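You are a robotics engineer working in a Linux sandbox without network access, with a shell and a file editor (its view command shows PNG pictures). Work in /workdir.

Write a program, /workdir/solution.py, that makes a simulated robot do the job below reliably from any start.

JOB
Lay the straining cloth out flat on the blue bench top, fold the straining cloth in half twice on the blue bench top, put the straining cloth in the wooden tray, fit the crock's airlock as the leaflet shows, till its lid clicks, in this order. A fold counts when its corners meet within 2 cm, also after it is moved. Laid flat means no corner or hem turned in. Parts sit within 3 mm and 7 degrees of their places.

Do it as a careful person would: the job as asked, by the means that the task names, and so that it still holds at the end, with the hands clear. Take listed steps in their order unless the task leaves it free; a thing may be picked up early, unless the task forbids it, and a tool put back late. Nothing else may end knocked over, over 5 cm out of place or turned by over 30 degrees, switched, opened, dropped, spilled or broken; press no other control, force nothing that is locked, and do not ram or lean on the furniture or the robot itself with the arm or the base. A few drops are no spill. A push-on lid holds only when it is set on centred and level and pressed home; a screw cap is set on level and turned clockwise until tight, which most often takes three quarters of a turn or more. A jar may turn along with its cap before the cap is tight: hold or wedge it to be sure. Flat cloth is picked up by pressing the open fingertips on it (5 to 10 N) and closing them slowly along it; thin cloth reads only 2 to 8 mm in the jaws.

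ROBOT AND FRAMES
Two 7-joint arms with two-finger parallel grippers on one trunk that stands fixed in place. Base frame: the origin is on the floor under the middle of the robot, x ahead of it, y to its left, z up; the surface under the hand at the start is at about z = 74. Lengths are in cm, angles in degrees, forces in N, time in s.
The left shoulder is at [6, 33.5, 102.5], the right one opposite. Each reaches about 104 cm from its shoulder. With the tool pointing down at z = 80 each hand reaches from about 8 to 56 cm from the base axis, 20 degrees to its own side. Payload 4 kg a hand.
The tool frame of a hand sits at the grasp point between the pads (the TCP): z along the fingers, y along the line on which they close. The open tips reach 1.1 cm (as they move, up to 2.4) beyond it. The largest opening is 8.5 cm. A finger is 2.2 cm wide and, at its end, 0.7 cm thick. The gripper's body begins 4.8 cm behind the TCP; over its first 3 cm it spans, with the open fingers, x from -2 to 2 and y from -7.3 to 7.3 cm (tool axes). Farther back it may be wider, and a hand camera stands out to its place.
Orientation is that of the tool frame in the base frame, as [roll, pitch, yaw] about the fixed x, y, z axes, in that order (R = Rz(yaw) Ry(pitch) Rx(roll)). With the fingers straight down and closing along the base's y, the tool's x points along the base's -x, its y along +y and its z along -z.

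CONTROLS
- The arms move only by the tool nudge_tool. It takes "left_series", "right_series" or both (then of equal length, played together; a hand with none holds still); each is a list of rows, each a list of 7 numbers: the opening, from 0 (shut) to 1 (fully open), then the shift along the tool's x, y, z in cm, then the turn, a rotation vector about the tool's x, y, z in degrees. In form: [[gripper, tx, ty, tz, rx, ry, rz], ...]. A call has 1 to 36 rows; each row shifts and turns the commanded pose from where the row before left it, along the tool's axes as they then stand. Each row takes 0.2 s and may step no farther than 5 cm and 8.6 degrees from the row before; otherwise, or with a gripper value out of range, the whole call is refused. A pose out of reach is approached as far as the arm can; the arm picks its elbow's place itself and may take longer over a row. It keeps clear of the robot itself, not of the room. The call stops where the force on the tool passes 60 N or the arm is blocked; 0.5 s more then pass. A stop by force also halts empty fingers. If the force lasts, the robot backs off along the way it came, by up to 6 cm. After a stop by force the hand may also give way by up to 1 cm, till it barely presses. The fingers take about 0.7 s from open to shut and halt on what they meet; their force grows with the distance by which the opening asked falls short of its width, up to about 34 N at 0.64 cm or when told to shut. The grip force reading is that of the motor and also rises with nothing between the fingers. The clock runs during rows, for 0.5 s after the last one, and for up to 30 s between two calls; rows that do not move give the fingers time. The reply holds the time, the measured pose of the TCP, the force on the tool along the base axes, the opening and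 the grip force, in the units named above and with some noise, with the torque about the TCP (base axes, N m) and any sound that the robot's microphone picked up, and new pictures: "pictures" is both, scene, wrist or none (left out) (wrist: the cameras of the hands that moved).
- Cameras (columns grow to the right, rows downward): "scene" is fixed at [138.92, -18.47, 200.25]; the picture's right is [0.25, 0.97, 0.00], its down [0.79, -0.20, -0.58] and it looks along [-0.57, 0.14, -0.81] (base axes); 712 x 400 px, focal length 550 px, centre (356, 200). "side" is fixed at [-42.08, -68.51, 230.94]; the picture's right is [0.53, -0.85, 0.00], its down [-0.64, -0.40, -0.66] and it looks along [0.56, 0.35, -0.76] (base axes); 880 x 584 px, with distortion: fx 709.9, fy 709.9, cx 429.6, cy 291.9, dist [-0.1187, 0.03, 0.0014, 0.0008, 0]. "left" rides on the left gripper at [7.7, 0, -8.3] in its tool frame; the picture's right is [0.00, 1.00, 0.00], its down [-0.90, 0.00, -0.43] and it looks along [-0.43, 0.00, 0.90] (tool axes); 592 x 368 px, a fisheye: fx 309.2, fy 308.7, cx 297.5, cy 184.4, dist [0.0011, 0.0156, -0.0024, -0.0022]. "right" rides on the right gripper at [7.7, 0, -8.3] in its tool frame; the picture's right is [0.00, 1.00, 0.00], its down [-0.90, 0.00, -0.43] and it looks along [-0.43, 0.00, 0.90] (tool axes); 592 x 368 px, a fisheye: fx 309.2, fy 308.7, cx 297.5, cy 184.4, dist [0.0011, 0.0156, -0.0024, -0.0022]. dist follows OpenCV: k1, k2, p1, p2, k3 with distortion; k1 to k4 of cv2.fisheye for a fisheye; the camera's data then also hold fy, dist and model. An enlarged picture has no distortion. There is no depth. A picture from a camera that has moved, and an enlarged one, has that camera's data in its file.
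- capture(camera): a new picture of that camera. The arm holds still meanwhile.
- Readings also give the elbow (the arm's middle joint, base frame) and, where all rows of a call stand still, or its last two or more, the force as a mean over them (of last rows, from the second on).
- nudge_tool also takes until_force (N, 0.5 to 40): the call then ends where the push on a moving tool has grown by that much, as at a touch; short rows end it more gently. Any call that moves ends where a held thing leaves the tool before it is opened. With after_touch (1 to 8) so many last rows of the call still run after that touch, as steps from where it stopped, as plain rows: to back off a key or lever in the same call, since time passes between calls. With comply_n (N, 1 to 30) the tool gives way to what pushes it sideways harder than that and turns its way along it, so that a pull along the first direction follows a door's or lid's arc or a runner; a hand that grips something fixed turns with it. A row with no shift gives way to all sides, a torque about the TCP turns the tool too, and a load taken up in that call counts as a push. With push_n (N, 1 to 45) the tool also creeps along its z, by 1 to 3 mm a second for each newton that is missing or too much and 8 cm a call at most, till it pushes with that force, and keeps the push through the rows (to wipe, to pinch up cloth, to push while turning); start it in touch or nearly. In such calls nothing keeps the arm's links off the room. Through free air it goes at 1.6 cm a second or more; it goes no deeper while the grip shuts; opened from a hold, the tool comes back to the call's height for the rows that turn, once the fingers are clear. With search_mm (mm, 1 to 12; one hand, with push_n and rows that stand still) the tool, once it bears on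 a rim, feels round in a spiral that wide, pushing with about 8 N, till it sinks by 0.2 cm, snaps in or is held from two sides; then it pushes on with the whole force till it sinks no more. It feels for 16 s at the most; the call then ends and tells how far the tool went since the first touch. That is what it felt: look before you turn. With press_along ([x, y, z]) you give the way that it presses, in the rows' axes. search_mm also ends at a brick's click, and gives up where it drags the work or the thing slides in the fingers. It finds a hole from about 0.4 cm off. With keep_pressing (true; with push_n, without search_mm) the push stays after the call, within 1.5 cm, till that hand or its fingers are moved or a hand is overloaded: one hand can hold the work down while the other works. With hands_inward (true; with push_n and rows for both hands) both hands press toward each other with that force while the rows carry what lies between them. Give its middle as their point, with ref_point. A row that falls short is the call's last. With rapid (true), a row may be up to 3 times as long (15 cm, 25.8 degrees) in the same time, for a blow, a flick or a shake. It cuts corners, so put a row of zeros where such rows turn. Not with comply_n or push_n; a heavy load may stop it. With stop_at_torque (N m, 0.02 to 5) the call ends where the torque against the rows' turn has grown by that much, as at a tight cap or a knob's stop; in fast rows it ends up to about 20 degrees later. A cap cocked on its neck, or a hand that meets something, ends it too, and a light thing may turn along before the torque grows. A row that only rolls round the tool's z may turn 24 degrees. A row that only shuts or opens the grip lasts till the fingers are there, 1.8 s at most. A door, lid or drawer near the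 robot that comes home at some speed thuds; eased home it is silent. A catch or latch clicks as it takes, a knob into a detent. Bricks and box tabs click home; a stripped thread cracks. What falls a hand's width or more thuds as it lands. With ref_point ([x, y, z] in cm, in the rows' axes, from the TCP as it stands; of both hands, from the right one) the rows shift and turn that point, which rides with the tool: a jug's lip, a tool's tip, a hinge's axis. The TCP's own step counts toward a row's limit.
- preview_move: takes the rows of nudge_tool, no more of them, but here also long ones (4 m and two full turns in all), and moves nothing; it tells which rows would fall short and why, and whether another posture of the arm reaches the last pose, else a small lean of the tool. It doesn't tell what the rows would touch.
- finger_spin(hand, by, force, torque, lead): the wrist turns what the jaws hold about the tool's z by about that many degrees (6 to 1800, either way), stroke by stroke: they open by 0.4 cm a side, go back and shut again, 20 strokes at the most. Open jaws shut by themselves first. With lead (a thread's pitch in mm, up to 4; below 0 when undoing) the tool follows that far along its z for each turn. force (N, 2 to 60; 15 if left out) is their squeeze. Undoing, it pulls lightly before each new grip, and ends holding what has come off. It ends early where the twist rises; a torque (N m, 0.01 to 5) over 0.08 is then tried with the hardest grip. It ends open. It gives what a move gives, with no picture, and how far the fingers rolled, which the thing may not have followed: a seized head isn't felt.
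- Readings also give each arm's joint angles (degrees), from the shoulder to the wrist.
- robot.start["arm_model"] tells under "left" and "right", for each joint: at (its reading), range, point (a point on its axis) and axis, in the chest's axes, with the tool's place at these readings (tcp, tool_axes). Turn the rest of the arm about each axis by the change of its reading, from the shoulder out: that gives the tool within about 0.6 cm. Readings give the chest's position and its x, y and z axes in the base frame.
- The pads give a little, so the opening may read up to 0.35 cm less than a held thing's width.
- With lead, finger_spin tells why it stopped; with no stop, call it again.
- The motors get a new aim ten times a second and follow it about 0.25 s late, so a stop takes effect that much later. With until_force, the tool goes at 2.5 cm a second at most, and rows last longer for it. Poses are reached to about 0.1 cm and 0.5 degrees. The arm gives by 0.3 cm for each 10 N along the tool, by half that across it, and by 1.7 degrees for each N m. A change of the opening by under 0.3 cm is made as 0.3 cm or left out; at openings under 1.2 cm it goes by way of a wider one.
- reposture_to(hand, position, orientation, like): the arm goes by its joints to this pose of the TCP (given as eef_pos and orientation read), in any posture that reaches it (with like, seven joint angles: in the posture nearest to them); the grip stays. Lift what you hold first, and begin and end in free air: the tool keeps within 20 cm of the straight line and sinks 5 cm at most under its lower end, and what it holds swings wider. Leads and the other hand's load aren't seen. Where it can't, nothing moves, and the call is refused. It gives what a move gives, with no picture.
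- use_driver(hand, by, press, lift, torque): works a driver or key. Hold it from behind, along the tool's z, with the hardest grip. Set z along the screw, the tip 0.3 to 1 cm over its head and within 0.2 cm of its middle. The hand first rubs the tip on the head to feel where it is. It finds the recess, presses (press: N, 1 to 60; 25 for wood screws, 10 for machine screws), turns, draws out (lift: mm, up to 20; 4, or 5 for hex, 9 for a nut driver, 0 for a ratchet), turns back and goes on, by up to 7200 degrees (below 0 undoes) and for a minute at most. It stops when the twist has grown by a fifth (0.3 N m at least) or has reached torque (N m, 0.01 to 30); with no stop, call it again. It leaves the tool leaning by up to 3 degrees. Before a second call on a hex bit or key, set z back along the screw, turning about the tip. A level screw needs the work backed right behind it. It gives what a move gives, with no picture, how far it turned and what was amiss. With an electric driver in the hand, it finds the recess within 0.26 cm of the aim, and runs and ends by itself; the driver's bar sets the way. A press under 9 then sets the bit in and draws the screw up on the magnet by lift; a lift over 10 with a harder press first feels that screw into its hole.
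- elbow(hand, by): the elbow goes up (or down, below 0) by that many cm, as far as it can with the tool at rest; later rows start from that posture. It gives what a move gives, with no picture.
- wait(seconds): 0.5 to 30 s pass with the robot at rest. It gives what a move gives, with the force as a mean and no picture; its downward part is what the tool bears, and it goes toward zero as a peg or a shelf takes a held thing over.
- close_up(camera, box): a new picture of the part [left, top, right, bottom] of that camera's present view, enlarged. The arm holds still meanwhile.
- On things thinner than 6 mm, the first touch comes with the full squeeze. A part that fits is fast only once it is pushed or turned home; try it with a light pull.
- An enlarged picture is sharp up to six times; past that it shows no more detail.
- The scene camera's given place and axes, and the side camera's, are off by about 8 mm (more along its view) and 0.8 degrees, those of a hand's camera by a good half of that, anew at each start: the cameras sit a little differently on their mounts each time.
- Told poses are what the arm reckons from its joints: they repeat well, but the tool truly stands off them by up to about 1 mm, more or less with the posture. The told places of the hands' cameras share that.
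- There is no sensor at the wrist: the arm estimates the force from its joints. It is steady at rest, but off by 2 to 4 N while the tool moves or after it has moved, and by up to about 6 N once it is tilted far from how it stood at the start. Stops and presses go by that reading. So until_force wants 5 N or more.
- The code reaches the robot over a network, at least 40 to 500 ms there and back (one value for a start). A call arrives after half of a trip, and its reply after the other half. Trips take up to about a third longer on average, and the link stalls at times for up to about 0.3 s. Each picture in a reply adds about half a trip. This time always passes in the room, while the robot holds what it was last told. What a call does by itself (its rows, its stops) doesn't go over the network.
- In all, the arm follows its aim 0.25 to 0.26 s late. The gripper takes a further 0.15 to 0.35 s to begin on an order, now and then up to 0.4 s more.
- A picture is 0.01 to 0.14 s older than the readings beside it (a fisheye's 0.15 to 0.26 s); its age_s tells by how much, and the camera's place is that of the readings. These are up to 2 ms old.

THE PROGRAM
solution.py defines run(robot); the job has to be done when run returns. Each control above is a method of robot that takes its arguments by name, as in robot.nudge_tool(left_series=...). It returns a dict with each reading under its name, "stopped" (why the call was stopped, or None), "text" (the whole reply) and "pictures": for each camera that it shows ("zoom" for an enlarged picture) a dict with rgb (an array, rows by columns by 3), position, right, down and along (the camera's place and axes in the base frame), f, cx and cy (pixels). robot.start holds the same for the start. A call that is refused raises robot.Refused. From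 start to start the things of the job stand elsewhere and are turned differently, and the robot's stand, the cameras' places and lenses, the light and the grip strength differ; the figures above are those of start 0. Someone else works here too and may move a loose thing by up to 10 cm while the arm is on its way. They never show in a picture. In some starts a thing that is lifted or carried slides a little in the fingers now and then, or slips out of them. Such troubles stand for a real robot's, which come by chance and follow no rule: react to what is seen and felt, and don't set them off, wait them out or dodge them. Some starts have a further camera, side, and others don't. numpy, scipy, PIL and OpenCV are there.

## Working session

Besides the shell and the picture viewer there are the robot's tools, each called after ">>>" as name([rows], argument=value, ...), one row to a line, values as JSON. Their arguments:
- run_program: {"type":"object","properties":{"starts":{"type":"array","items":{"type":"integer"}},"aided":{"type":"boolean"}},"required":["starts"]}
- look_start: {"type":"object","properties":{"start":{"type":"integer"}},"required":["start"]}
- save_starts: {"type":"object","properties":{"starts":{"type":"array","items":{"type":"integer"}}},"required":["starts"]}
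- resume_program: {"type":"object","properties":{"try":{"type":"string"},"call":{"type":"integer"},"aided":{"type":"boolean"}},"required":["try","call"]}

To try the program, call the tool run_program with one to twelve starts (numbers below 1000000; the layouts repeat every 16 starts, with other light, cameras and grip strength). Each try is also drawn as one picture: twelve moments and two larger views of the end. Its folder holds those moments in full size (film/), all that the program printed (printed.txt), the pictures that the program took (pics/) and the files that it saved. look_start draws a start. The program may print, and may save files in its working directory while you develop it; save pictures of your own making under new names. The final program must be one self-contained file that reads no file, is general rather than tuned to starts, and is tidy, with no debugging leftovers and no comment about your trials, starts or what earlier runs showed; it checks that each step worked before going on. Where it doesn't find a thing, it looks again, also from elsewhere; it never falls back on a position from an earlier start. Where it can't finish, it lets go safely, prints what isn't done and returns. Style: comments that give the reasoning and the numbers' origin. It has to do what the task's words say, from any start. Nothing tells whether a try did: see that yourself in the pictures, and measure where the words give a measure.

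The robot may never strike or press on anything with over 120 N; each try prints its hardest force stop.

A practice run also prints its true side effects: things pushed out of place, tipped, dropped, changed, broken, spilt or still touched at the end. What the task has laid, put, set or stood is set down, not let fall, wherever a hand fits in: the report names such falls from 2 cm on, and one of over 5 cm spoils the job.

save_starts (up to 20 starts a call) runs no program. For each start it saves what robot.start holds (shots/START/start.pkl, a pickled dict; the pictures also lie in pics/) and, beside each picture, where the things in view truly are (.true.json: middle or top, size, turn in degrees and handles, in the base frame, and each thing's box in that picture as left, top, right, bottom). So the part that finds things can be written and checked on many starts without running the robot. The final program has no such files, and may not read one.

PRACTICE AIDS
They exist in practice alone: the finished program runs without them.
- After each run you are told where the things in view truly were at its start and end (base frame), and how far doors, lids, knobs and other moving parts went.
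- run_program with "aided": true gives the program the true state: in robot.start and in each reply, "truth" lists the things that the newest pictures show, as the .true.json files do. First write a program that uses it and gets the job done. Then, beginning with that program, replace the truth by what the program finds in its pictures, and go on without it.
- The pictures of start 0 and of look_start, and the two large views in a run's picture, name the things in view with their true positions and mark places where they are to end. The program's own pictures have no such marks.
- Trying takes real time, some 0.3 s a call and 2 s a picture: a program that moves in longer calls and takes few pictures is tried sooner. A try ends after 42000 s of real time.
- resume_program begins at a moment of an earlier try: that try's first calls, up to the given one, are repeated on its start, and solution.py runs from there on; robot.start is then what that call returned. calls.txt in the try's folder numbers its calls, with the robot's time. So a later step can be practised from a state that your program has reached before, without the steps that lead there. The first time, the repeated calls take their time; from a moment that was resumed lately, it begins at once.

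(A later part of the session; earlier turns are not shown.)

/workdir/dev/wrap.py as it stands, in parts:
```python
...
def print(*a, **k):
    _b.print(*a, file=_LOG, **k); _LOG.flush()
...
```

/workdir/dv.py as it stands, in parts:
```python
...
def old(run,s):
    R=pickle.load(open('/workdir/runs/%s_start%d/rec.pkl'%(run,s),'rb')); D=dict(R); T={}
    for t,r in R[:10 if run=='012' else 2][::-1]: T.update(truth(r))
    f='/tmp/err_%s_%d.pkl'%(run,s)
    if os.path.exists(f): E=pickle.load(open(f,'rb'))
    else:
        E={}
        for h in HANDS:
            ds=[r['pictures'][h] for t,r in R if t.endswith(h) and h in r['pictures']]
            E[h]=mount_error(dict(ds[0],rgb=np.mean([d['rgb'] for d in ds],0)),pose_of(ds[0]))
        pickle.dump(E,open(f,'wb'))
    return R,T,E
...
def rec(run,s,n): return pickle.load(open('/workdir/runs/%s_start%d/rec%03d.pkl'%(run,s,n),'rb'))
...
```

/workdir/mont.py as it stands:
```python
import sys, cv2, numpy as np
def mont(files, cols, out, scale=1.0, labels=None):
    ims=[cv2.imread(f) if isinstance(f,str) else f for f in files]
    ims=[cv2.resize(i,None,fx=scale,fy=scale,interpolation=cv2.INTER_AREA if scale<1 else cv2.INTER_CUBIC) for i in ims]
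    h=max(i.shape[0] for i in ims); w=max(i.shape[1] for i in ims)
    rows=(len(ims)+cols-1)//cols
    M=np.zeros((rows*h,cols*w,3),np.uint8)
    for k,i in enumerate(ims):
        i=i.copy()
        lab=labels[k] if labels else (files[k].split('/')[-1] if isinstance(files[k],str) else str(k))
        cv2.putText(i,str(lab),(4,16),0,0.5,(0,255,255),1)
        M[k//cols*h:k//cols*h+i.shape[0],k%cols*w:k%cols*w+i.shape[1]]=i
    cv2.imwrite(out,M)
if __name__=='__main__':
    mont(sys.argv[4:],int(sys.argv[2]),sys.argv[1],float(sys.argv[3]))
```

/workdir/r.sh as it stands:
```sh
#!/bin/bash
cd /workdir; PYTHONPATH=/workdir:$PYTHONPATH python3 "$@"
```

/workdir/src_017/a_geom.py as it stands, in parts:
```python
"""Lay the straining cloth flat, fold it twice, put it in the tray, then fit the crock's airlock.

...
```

```bash
cd /workdir; cat > t18.py <<'EOF'
import re,sys,ast,glob,numpy as np
np.set_printoptions(precision=1,suppress=True,linewidth=200,sign=' ')
def tr(l): return np.array(ast.literal_eval(re.search(r'TRUE (\[\[.*?\]\])',l).group(1)))
rows={1:[],2:[]}
for d in sorted(sum([glob.glob('runs/%s_start*'%r) for r in sys.argv[1:]],[])):
    L=open(d+'/log.txt').read().split('\n'); w=''; seen=[]; P={}
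    m=re.search(r'Bench\(edge=(?:np.float64\()?([\d.]+)','\n'.join(L))
    if not m: continue
    edge=float(m.group(1))
    for i,l in enumerate(L):
        if l.startswith('  #'): w=l
        if l.startswith('SEEN') and 'corners' in l and 'TRUE' in L[i+1]: seen.append((np.array(ast.literal_eval(l.split('corners ')[1].strip())),tr(L[i+1]),np.array([float(x) for x in re.search(r'size \[(.*?)\]',l).group(1).split()])))
        if l.startswith('PEEK') and w.endswith('fold') and 'TRUE' in l:
            P[l.split()[1]]=tr(l)
            if 'faced' in l: P['est'],P['pre'],P['size']=seen[-1]; P['prev']=seen[-2][0]
        if l.startswith('MISSES') and 'down' in P:
            A=tr(L[i-1]); F=P['faced']; near=F[:,0]<edge+5; n=2 if P['size'].min()<25 else 1
            for h in ([0,1] if n==1 else [0]):
                mid=P['est'][:2,1].mean(); side=((F[:,1]>mid)==(h==0)) if n==1 else np.ones(4,bool)
                if not (near&side).any() or not (~near&side).any(): continue
                t=lambda X:X[near&side].mean(0); b=lambda X:X[~near&side].mean(0); s=np.array([1,1-2*h,1])
                far=P['est'][3-h]; est_near=far[0]-np.linalg.norm(P['prev'][3-h]-P['prev'][h])
                print(d[5:],n,'LR'[h],'depth %.0f'%P['size'][0],'over true %.1f seen %.1f reck %.1f'%(edge-t(F)[0],edge-P['est'][h][0],edge-est_near),'farerr',(far-b(F)[:2])*s[:2],'botmove',((b(P['down'])-b(F))*s)[:2],'down',(t(P['down'])-b(P['down']))*s,'free',(t(P['free'])-b(P['free']))*s,'after',(t(A)-b(A))*s)
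                rows[n].append(np.r_[edge-t(F)[0]-(edge-est_near),(far-b(F)[:2])[0],((t(P['down'])-b(P['down']))*s),((t(P['free'])-b(P['free']))*s),((t(A)-b(A))*s)])
            P={}
for n in rows: print(n,'mean',np.mean(rows[n],0).round(2),'\n    sd',np.std(rows[n],0).round(2))
EOF
python3 t18.py 015 016 017 | sort -k2,2 -s
```

```text
016_start16 1 L depth 34 over true 2.0 seen 2.0 reck 2.1 farerr [ 0.2  0.7] botmove [ 0.1 -0.2] down [-0.3 -0.5  3.1] free [ 0.9  0.6  0.4] after [ 0.9  0.6  0.4]
016_start16 1 R depth 34 over true 1.9 seen 1.3 reck 1.8 farerr [-0.1 -0.2] botmove [-0.1 -0.1] down [-0.8 -1.1  3.8] free [ 1.3 -0.2  0.1] after [ 1.3 -0.2  0. ]
016_start18 1 L depth 34 over true 1.7 seen 1.9 reck 1.6 farerr [-0.1  0.4] botmove [ 0.2 -0.1] down [-0.9 -0.4  3.9] free [ 0.3  0.8  0. ] after [ 0.3  0.8  0. ]
016_start18 1 R depth 34 over true 2.1 seen 1.7 reck 1.7 farerr [ 0.7 -0.3] botmove [-0.1 -0.3] down [ 0.1 -1.4  3.5] free [ 1.6 -0.4  0.1] after [ 1.6 -0.4  0.1]
016_start22 1 L depth 34 over true 1.8 seen 1.6 reck 1.7 farerr [-0.4 -0.1] botmove [-0.1  0. ] down [-1.2 -0.7  4. ] free [ 0.2  0.7  0.1] after [ 0.2  0.7  0.1]
016_start22 1 R depth 34 over true 1.6 seen 1.3 reck 1.7 farerr [ 0.   0.1] botmove [ 0.4 -0.2] down [-1.2 -1.   3.3] free [ 0.1  0.1  0.2] after [ 0.1  0.1  0.2]
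016_start29 1 L depth 34 over true 1.7 seen 2.0 reck 1.9 farerr [ 0.2  0.4] botmove [ 0.4 -0.1] down [-0.4 -0.5  3.6] free [ 0.3  0.7  0.4] after [ 0.3  0.7  0.4]
016_start29 1 R depth 34 over true 1.7 seen 1.6 reck 1.9 farerr [ 1.  -0.1] botmove [ 0. -0.] down [ 0.1 -1.1  3.2] free [ 1.8 -0.3  0. ] after [ 1.8 -0.3  0. ]
016_start31 1 L depth 39 over true 1.9 seen 1.8 reck 1.8 farerr [ 0.2  0.5] botmove [-0.2  0. ] down [-0.1 -1.   3.1] free [ 1.3 -0.1  0.2] after [ 1.3 -0.1  0.2]
016_start31 1 R depth 39 over true 2.0 seen 1.3 reck 1.4 farerr [ 1.2 -0.6] botmove [-0.1 -0. ] down [ 0.5 -1.6  3.4] free [ 2.2 -0.2  0.1] after [ 2.2 -0.2  0. ]
017_start34 1 L depth 34 over true 2.1 seen 1.6 reck 1.8 farerr [-0.1  0.5] botmove [ 0.  0.] down [-0.1 -0.9  3.4] free [ 1.2  0.   0. ] after [ 1.2  0.   0. ]
017_start34 1 R depth 34 over true 1.9 seen 0.8 reck 1.7 farerr [ 0.7 -0.4] botmove [-0.1 -0.2] down [ 0.2 -1.6  3. ] free [ 1.4 -0.6  0.1] after [ 1.4 -0.6  0. ]
017_start35 1 L depth 39 over true 2.0 seen 1.5 reck 1.7 farerr [ 0.5 -0.3] botmove [ 0.  0.] down [-0.1 -1.8  3.5] free [ 1.6 -0.3  0.4] after [ 1.6 -0.3  0.4]
017_start35 1 R depth 39 over true 1.6 seen 0.7 reck 1.7 farerr [ 0.3  0.3] botmove [ 0.1  0.1] down [-1.  -0.8  3.2] free [ 0.6  0.5  0.4] after [ 0.6  0.5  0.4]
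017_start36 1 L depth 34 over true 2.2 seen 1.5 reck 1.8 farerr [-0.2  0.3] botmove [-0.2 -0.1] down [ 0.  -0.9  3.8] free [ 2.6 -0.4  0.9] after [ 2.6 -0.4  0.8]
017_start36 1 R depth 34 over true 0.7 seen 1.5 reck 1.7 farerr [ 1.4 -0.2] botmove [ 0.9 -0.1] down [-1.1 -1.9  1.8] free [ 1.4 -1.5  0. ] after [ 1.5 -1.6  0. ]
017_start37 1 L depth 39 over true 2.9 seen 1.1 reck 1.7 farerr [ 0.6  0.4] botmove [ 0.2  0. ] down [ 1.1 -1.6  3.2] free [ 2.7 -0.2  0.2] after [ 2.7 -0.2  0.2]
017_start37 1 R depth 39 over true 1.6 seen 0.5 reck 1.8 farerr [ 1.3 -0.4] botmove [-0.2 -0.1] down [ 0.4 -1.4  3. ] free [ 1.8 -0.1  0.1] after [ 1.9 -0.1  0. ]
017_start39 1 L depth 34 over true 1.8 seen 1.4 reck 1.9 farerr [ 0.8 -0.9] botmove [ 0.  -0.1] down [-0.2 -1.9  3.2] free [ 1.2 -0.9  0. ] after [ 1.2 -0.9  0. ]
017_start39 1 R depth 34 over true 1.7 seen 1.6 reck 1.8 farerr [-0.5  0.9] botmove [ 0.1 -0. ] down [-1.8 -0.3  3.2] free [-0.4  0.6  0.1] after [-0.4  0.6  0.1]
017_start43 1 L depth 34 over true 2.1 seen 1.4 reck 1.7 farerr [ 0.   0.3] botmove [ 0.3 -0.1] down [-0.5 -0.8  3.9] free [ 0.3  0.6  0. ] after [ 0.3  0.6  0. ]
017_start43 1 R depth 34 over true 1.8 seen 1.2 reck 1.8 farerr [ 1.2 -0.1] botmove [ 0.  -0.1] down [ 0.3 -1.3  3.2] free [ 1.7 -0.6  0. ] after [ 1.7 -0.6  0. ]
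017_start45 1 L depth 39 over true 2.1 seen 0.9 reck 2.2 farerr [ 0.1  0.4] botmove [ 0.4  0.4] down [-1.1 -1.   3.8] free [ 0.2  0.3  0.6] after [ 0.2  0.3  0.6]
017_start45 1 R depth 39 over true 2.0 seen 1.7 reck 2.1 farerr [ 0.5  0.3] botmove [ 0. -0.] down [-0.5 -1.1  3. ] free [ 0.7  0.1  0.3] after [ 0.7  0.1  0.3]
017_start47 1 L depth 34 over true 2.3 seen 2.3 reck 2.0 farerr [ 0.4 -0.2] botmove [ 0.2 -0.1] down [-0.4 -1.   3.5] free [ 0.5  0.3  0.2] after [ 0.5  0.3  0.2]
017_start47 1 R depth 34 over true 1.6 seen 1.6 reck 1.6 farerr [-0.3  0.3] botmove [-0.1 -0. ] down [-0.8 -1.   3.2] free [ 0.8 -0.   0. ] after [ 0.8 -0.   0. ]
016_start18 2 L depth 39 over true 1.7 seen 2.0 reck 1.6 farerr [ 1.4  1.4] botmove [ 0.3 -0.1] down [ 0.4  0.4  3.7] free [ 2.3  0.2  0.1] after [ 2.8 -0.2  0.1]
016_start22 2 L depth 39 over true 1.3 seen 1.7 reck 1.7 farerr [-0.1 -0.3] botmove [-0.1  0.1] down [-0.7 -1.2  3.7] free [ 0.6 -0.5  0.3] after [ 0.6 -0.5  0.3]
016_start29 2 L depth 39 over true 1.6 seen 1.6 reck 1.7 farerr [ 1.1  1.1] botmove [ 0.2 -0.1] down [-0.1 -0.   3.6] free [ 1.2  3.3  0.1] after [ 1.2  3.4  0.1]
016_start31 2 L depth 34 over true 1.7 seen 1.9 reck 1.5 farerr [ 0.9  0.8] botmove [-0.  0.] down [ 0.7 -0.8  3.3] free [ 1.5 -0.6  0.7] after [ 1.7 -0.8  0.6]
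017_start34 2 L depth 39 over true 1.8 seen 1.4 reck 1.8 farerr [ 0.6  0.8] botmove [-0.3 -0.1] down [ 0.3 -1.4  3.5] free [ 0.8  0.6  1.5] after [ 1.3  0.5  0.3]
017_start35 2 L depth 34 over true 2.0 seen 1.6 reck 1.5 farerr [ 0.8  0.1] botmove [ 0.2 -0.1] down [ 0.7 -2.1  3.7] free [ 1.3 -3.3  3.4] after [ 2.3 -3.4  2.9]
017_start39 2 L depth 39 over true 1.6 seen 1.2 reck 1.8 farerr [ 0.8 -0.4] botmove [ 0.1  0. ] down [-0.4 -2.4  3.8] free [ 2.4 -1.6  2.1] after [ 4.8 -3.  -0. ]
017_start43 2 L depth 39 over true 3.1 seen 3.1 reck 3.4 farerr [ 0.5  0.6] botmove [ 0.6 -0.4] down [ 0.7 -1.4  4.8] free [ 2.4  0.1  1.1] after [ 3.  -0.8  0.2]
017_start45 2 L depth 34 over true 1.5 seen 1.7 reck 1.7 farerr [ 1.   0.6] botmove [ 0.2 -0.2] down [ 0.3 -0.8  4.1] free [ 2.6  0.2  0.5] after [ 2.6  0.3  0.5]
    sd [ 0.4  0.5  0.6  0.4  0.4  0.8  0.5  0.2  0.8  0.6  0.2]
    sd [ 0.3  0.4  0.5  0.8  0.4  0.7  1.7  1.   1.2  1.9  0.9]
1 mean [ 0.1  0.4 -0.4 -1.1  3.3  1.1 -0.   0.2  1.1 -0.   0.2] 
2 mean [-0.   0.8  0.2 -1.1  3.8  1.7 -0.2  1.1  2.2 -0.5  0.5] 
```

```bash
cd /workdir; cat > t19.py <<'EOF'
from dv import *
ims=[]
for s,ns in [(35,(135,143,145)),(39,(138,147,149)),(43,(168,175,177)),(45,(214,222,224)),(34,(233,235,237))]:
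    row=[]
    for n in ns:
        r=rec('017',s,n); k,d=next(iter(r['pictures'].items())); t=r['truth']['straining cloth']; l,tp,rr,b=t['box'] if 'box' in t else list(t.values())[-1]
        cx,cy=(l+rr)//2,(tp+b)//2; im=np.pad(d['rgb'],((100,100),(100,100),(0,0)))[int(cy)+100-60:int(cy)+100+60,int(cx)+100-80:int(cx)+100+80]
        row.append(cv2.putText(cv2.resize(im[...,::-1],(400,300),interpolation=cv2.INTER_CUBIC),'%d:%d'%(s,n),(2,12),0,0.45,(0,0,255),1))
    ims.append(np.hstack(row))
cv2.imwrite('v/a.png',np.vstack(ims))
EOF
./r.sh t19.py || python3 -c "
from dv import *
print(rec('017',35,135)['truth']['straining cloth'])"
```

```text
{'name': 'straining cloth', 'centre': [52.3, -18.1, 74.3], 'corners': [[35.1, -9.3, 75.7], [35.6, -28.8, 75.6], [69.9, -26.7, 75.3], [69.1, -7.2, 74.4]], 'top_z': 75.9, 'own_corners': [[35.1, -10.6, 75.1], [68.9, -7.8, 74.1], [69.1, -7.2, 74.4], [35.1, -9.3, 75.7]], 'lies_open': 0.5}Traceback (most recent call last):
  File "/workdir/t19.py", line 6, in <module>
    r=rec('017',s,n); k,d=next(iter(r['pictures'].items())); t=r['truth']['straining cloth']; l,tp,rr,b=t['box'] if 'box' in t else list(t.values())[-1]
                                                                                              ^^^^^^^^^
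TypeError: cannot unpack non-iterable float object
```

```bash
cd /workdir; python3 - <<'EOF'
s=open('t18.py').read()
s=s.replace("'farerr',(far-b(F)[:2])*s[:2],","'farerr',(far-b(P['pre'])[:2])*s[:2],'move',((b(F)-b(P['pre']))*s)[:2],'near pre',t(P['pre'])-(edge,0,74),").replace(",'free',(t(P['free'])-b(P['free']))*s","")
open('t20.py','w').write(s)
s=open('t19.py').read()
s=s.replace("l,tp,rr,b=t['box'] if 'box' in t else list(t.values())[-1]","q=(np.array(t['centre'])-d['position'])@np.c_[d['right'],d['down'],d['along']]").replace("cx,cy=(l+rr)//2,(tp+b)//2","cx,cy=d['cx']+d['f']*q[0]/q[2],d['cy']+d['f']*q[1]/q[2]")
open('t19.py','w').write(s)
EOF
python3 t20.py 016 017 | sort -k2,2 -s | cut -c1-210; ./r.sh t19.py
```

```text
016_start16 1 L depth 34 over true 2.0 seen 2.0 reck 2.1 farerr [ 0.2  0.7] move [ 0.  0.] near pre [-1.9 -4.8 -0.4] botmove [ 0.1 -0.2] down [-0.3 -0.5  3.1] after [ 0.9  0.6  0.4]
016_start16 1 R depth 34 over true 1.9 seen 1.3 reck 1.8 farerr [-0.1 -0.2] move [ 0. -0.] near pre [ -1.9 -43.7  -0.4] botmove [-0.1 -0.1] down [-0.8 -1.1  3.8] after [ 1.3 -0.2  0. ]
016_start18 1 L depth 34 over true 1.7 seen 1.9 reck 1.6 farerr [ 0.   0.2] move [ 0.1 -0.2] near pre [-1.8 -3.4 -0.1] botmove [ 0.2 -0.1] down [-0.9 -0.4  3.9] after [ 0.3  0.8  0. ]
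016_start18 1 R depth 34 over true 2.1 seen 1.7 reck 1.7 farerr [ 0. -0.] move [-0.7  0.3] near pre [ -1.9 -42.   -0.5] botmove [-0.1 -0.3] down [ 0.1 -1.4  3.5] after [ 1.6 -0.4  0.1]
016_start22 1 L depth 34 over true 1.8 seen 1.6 reck 1.7 farerr [-0.4 -0.3] move [ 0.  -0.2] near pre [-1.7 -2.9 -0.5] botmove [-0.1  0. ] down [-1.2 -0.7  4. ] after [ 0.2  0.7  0.1]
016_start22 1 R depth 34 over true 1.6 seen 1.3 reck 1.7 farerr [-0.5  0.3] move [-0.5  0.2] near pre [ -1.5 -41.9  -0.7] botmove [ 0.4 -0.2] down [-1.2 -1.   3.3] after [ 0.1  0.1  0.2]
016_start29 1 L depth 34 over true 1.7 seen 2.0 reck 1.9 farerr [ 0.   0.1] move [-0.2 -0.3] near pre [-1.6 -6.7 -0.3] botmove [ 0.4 -0.1] down [-0.4 -0.5  3.6] after [ 0.3  0.7  0.4]
016_start29 1 R depth 34 over true 1.7 seen 1.6 reck 1.9 farerr [ 0.2  0.1] move [-0.8  0.2] near pre [ -1.7 -45.1  -0.1] botmove [ 0. -0.] down [ 0.1 -1.1  3.2] after [ 1.8 -0.3  0. ]
016_start31 1 L depth 39 over true 1.9 seen 1.8 reck 1.8 farerr [-0.1 -0.2] move [-0.3 -0.7] near pre [-1.4 -7.9  0.6] botmove [-0.2  0. ] down [-0.1 -1.   3.1] after [ 1.3 -0.1  0.2]
016_start31 1 R depth 39 over true 2.0 seen 1.3 reck 1.4 farerr [-0.2 -0. ] move [-1.4  0.6] near pre [ -1.7 -42.2  -0.8] botmove [-0.1 -0. ] down [ 0.5 -1.6  3.4] after [ 2.2 -0.2  0. ]
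017_start34 1 L depth 34 over true 2.1 seen 1.6 reck 1.8 farerr [-0.1  0.1] move [ 0.  -0.4] near pre [-2.  -4.  -0.5] botmove [ 0.  0.] down [-0.1 -0.9  3.4] after [ 1.2  0.   0. ]
017_start34 1 R depth 34 over true 1.9 seen 0.8 reck 1.7 farerr [-0.2 -0. ] move [-0.9  0.4] near pre [ -1.7 -42.2  -0.6] botmove [-0.1 -0.2] down [ 0.2 -1.6  3. ] after [ 1.4 -0.6  0. ]
017_start35 1 L depth 39 over true 2.0 seen 1.5 reck 1.7 farerr [-0.3 -0.2] move [-0.8  0.1] near pre [-1.5 -3.6 -1.1] botmove [ 0.  0.] down [-0.1 -1.8  3.5] after [ 1.6 -0.3  0.4]
017_start35 1 R depth 39 over true 1.6 seen 0.7 reck 1.7 farerr [-0.4  0.2] move [-0.7 -0.1] near pre [ -1.1 -37.5  -1.1] botmove [ 0.1  0.1] down [-1.  -0.8  3.2] after [ 0.6  0.5  0.4]
017_start36 1 L depth 34 over true 2.2 seen 1.5 reck 1.8 farerr [-0.3 -0.2] move [-0.1 -0.5] near pre [-2.   0.4 -0.7] botmove [-0.2 -0.1] down [ 0.  -0.9  3.8] after [ 2.6 -0.4  0.8]
017_start36 1 R depth 34 over true 0.7 seen 1.5 reck 1.7 farerr [-0.1  0.4] move [-1.5  0.6] near pre [ -0.9 -37.1   0.8] botmove [ 0.9 -0.1] down [-1.1 -1.9  1.8] after [ 1.5 -1.6  0. ]
017_start37 1 L depth 39 over true 2.9 seen 1.1 reck 1.7 farerr [-0.5 -0.1] move [-1.1 -0.5] near pre [-1.4 -1.7 -1.3] botmove [ 0.2  0. ] down [ 1.1 -1.6  3.2] after [ 2.7 -0.2  0.2]
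017_start37 1 R depth 39 over true 1.6 seen 0.5 reck 1.8 farerr [-0.5  0.1] move [-1.8  0.5] near pre [ -1.3 -35.8  -0.8] botmove [-0.2 -0.1] down [ 0.4 -1.4  3. ] after [ 1.9 -0.1  0. ]
017_start39 1 L depth 34 over true 1.8 seen 1.4 reck 1.9 farerr [-0.4 -0.4] move [-1.2  0.5] near pre [-1.7 10.4 -0.7] botmove [ 0.  -0.1] down [-0.2 -1.9  3.2] after [ 1.2 -0.9  0. ]
017_start39 1 R depth 34 over true 1.7 seen 1.6 reck 1.8 farerr [-0.4  0.4] move [ 0.1 -0.5] near pre [ -1.6 -27.9  -0.5] botmove [ 0.1 -0. ] down [-1.8 -0.3  3.2] after [-0.4  0.6  0.1]
017_start43 1 L depth 34 over true 2.1 seen 1.4 reck 1.7 farerr [-0.3 -0.1] move [-0.3 -0.4] near pre [ -2.1 -13.6   0.1] botmove [ 0.3 -0.1] down [-0.5 -0.8  3.9] after [ 0.3  0.6  0. ]
017_start43 1 R depth 34 over true 1.8 seen 1.2 reck 1.8 farerr [-0.3  0.4] move [-1.5  0.5] near pre [ -1.8 -52.4  -0.5] botmove [ 0.  -0.1] down [ 0.3 -1.3  3.2] after [ 1.7 -0.6  0. ]
017_start45 1 L depth 39 over true 2.1 seen 0.9 reck 2.2 farerr [-0.4  0. ] move [-0.5 -0.4] near pre [-1.6 -5.7 -1.3] botmove [ 0.4  0.4] down [-1.1 -1.   3.8] after [ 0.2  0.3  0.6]
017_start45 1 R depth 39 over true 2.0 seen 1.7 reck 2.1 farerr [-0.4  0.7] move [-0.9  0.4] near pre [ -1.9 -40.1  -0.4] botmove [ 0. -0.] down [-0.5 -1.1  3. ] after [ 0.7  0.1  0.3]
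017_start47 1 L depth 34 over true 2.3 seen 2.3 reck 2.0 farerr [ 0.1 -0.2] move [-0.3  0. ] near pre [-1.9 -8.4 -1. ] botmove [ 0.2 -0.1] down [-0.4 -1.   3.5] after [ 0.5  0.3  0.2]
017_start47 1 R depth 34 over true 1.6 seen 1.6 reck 1.6 farerr [-0.3  0.2] move [ 0.  -0.1] near pre [ -1.6 -47.    0.3] botmove [-0.1 -0. ] down [-0.8 -1.   3.2] after [ 0.8 -0.   0. ]
016_start18 2 L depth 39 over true 1.7 seen 2.0 reck 1.6 farerr [ 0.7  1.1] move [-0.8 -0.3] near pre [-1.8 -9.8  0. ] botmove [ 0.3 -0.1] down [ 0.4  0.4  3.7] after [ 2.8 -0.2  0.1]
016_start22 2 L depth 39 over true 1.3 seen 1.7 reck 1.7 farerr [-0.2 -0.3] move [-0.2  0. ] near pre [-1.3 -4.   0.1] botmove [-0.1  0.1] down [-0.7 -1.2  3.7] after [ 0.6 -0.5  0.3]
016_start29 2 L depth 39 over true 1.6 seen 1.6 reck 1.7 farerr [ 0.5  0.9] move [-0.6 -0.2] near pre [-1.5 -9.4 -0.1] botmove [ 0.2 -0.1] down [-0.1 -0.   3.6] after [ 1.2  3.4  0.1]
016_start31 2 L depth 34 over true 1.7 seen 1.9 reck 1.5 farerr [ 0.4  0.8] move [-0.5  0. ] near pre [ -1.7 -11.4  -0.2] botmove [-0.  0.] down [ 0.7 -0.8  3.3] after [ 1.7 -0.8  0.6]
017_start34 2 L depth 39 over true 1.8 seen 1.4 reck 1.8 farerr [ 0.4  0.8] move [-0.1  0.1] near pre [ -1.5 -11.2  -0.4] botmove [-0.3 -0.1] down [ 0.3 -1.4  3.5] after [ 1.3  0.5  0.3]
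017_start35 2 L depth 34 over true 2.0 seen 1.6 reck 1.5 farerr [ 0.3  0. ] move [-0.5 -0.1] near pre [-1.6 -9.6 -0.6] botmove [ 0.2 -0.1] down [ 0.7 -2.1  3.7] after [ 2.3 -3.4  2.9]
017_start39 2 L depth 39 over true 1.6 seen 1.2 reck 1.8 farerr [ 0.4 -0.4] move [-0.4  0. ] near pre [-1.1  0.4 -0.7] botmove [ 0.1  0. ] down [-0.4 -2.4  3.8] after [ 4.8 -3.  -0. ]
017_start43 2 L depth 39 over true 3.1 seen 3.1 reck 3.4 farerr [ 0.5  0.6] move [-0.  0.] near pre [ -2.7 -20.4  -0.8] botmove [ 0.6 -0.4] down [ 0.7 -1.4  4.8] after [ 3.  -0.8  0.2]
017_start45 2 L depth 34 over true 1.5 seen 1.7 reck 1.7 farerr [-0.1 -0.4] move [-1. -1.] near pre [-1.4 -8.2 -0. ] botmove [ 0.2 -0.2] down [ 0.3 -0.8  4.1] after [ 2.6  0.3  0.5]
    sd [ 0.4  0.5  0.6  0.4  0.4  0.8  0.5  0.2  0.8  0.6  0.2]
    sd [ 0.3  0.4  0.5  0.8  0.4  0.7  1.7  1.   1.2  1.9  0.9]
1 mean [ 0.1  0.4 -0.4 -1.1  3.3  1.1 -0.   0.2  1.1 -0.   0.2] 
2 mean [-0.   0.8  0.2 -1.1  3.8  1.7 -0.2  1.1  2.2 -0.5  0.5] 
```

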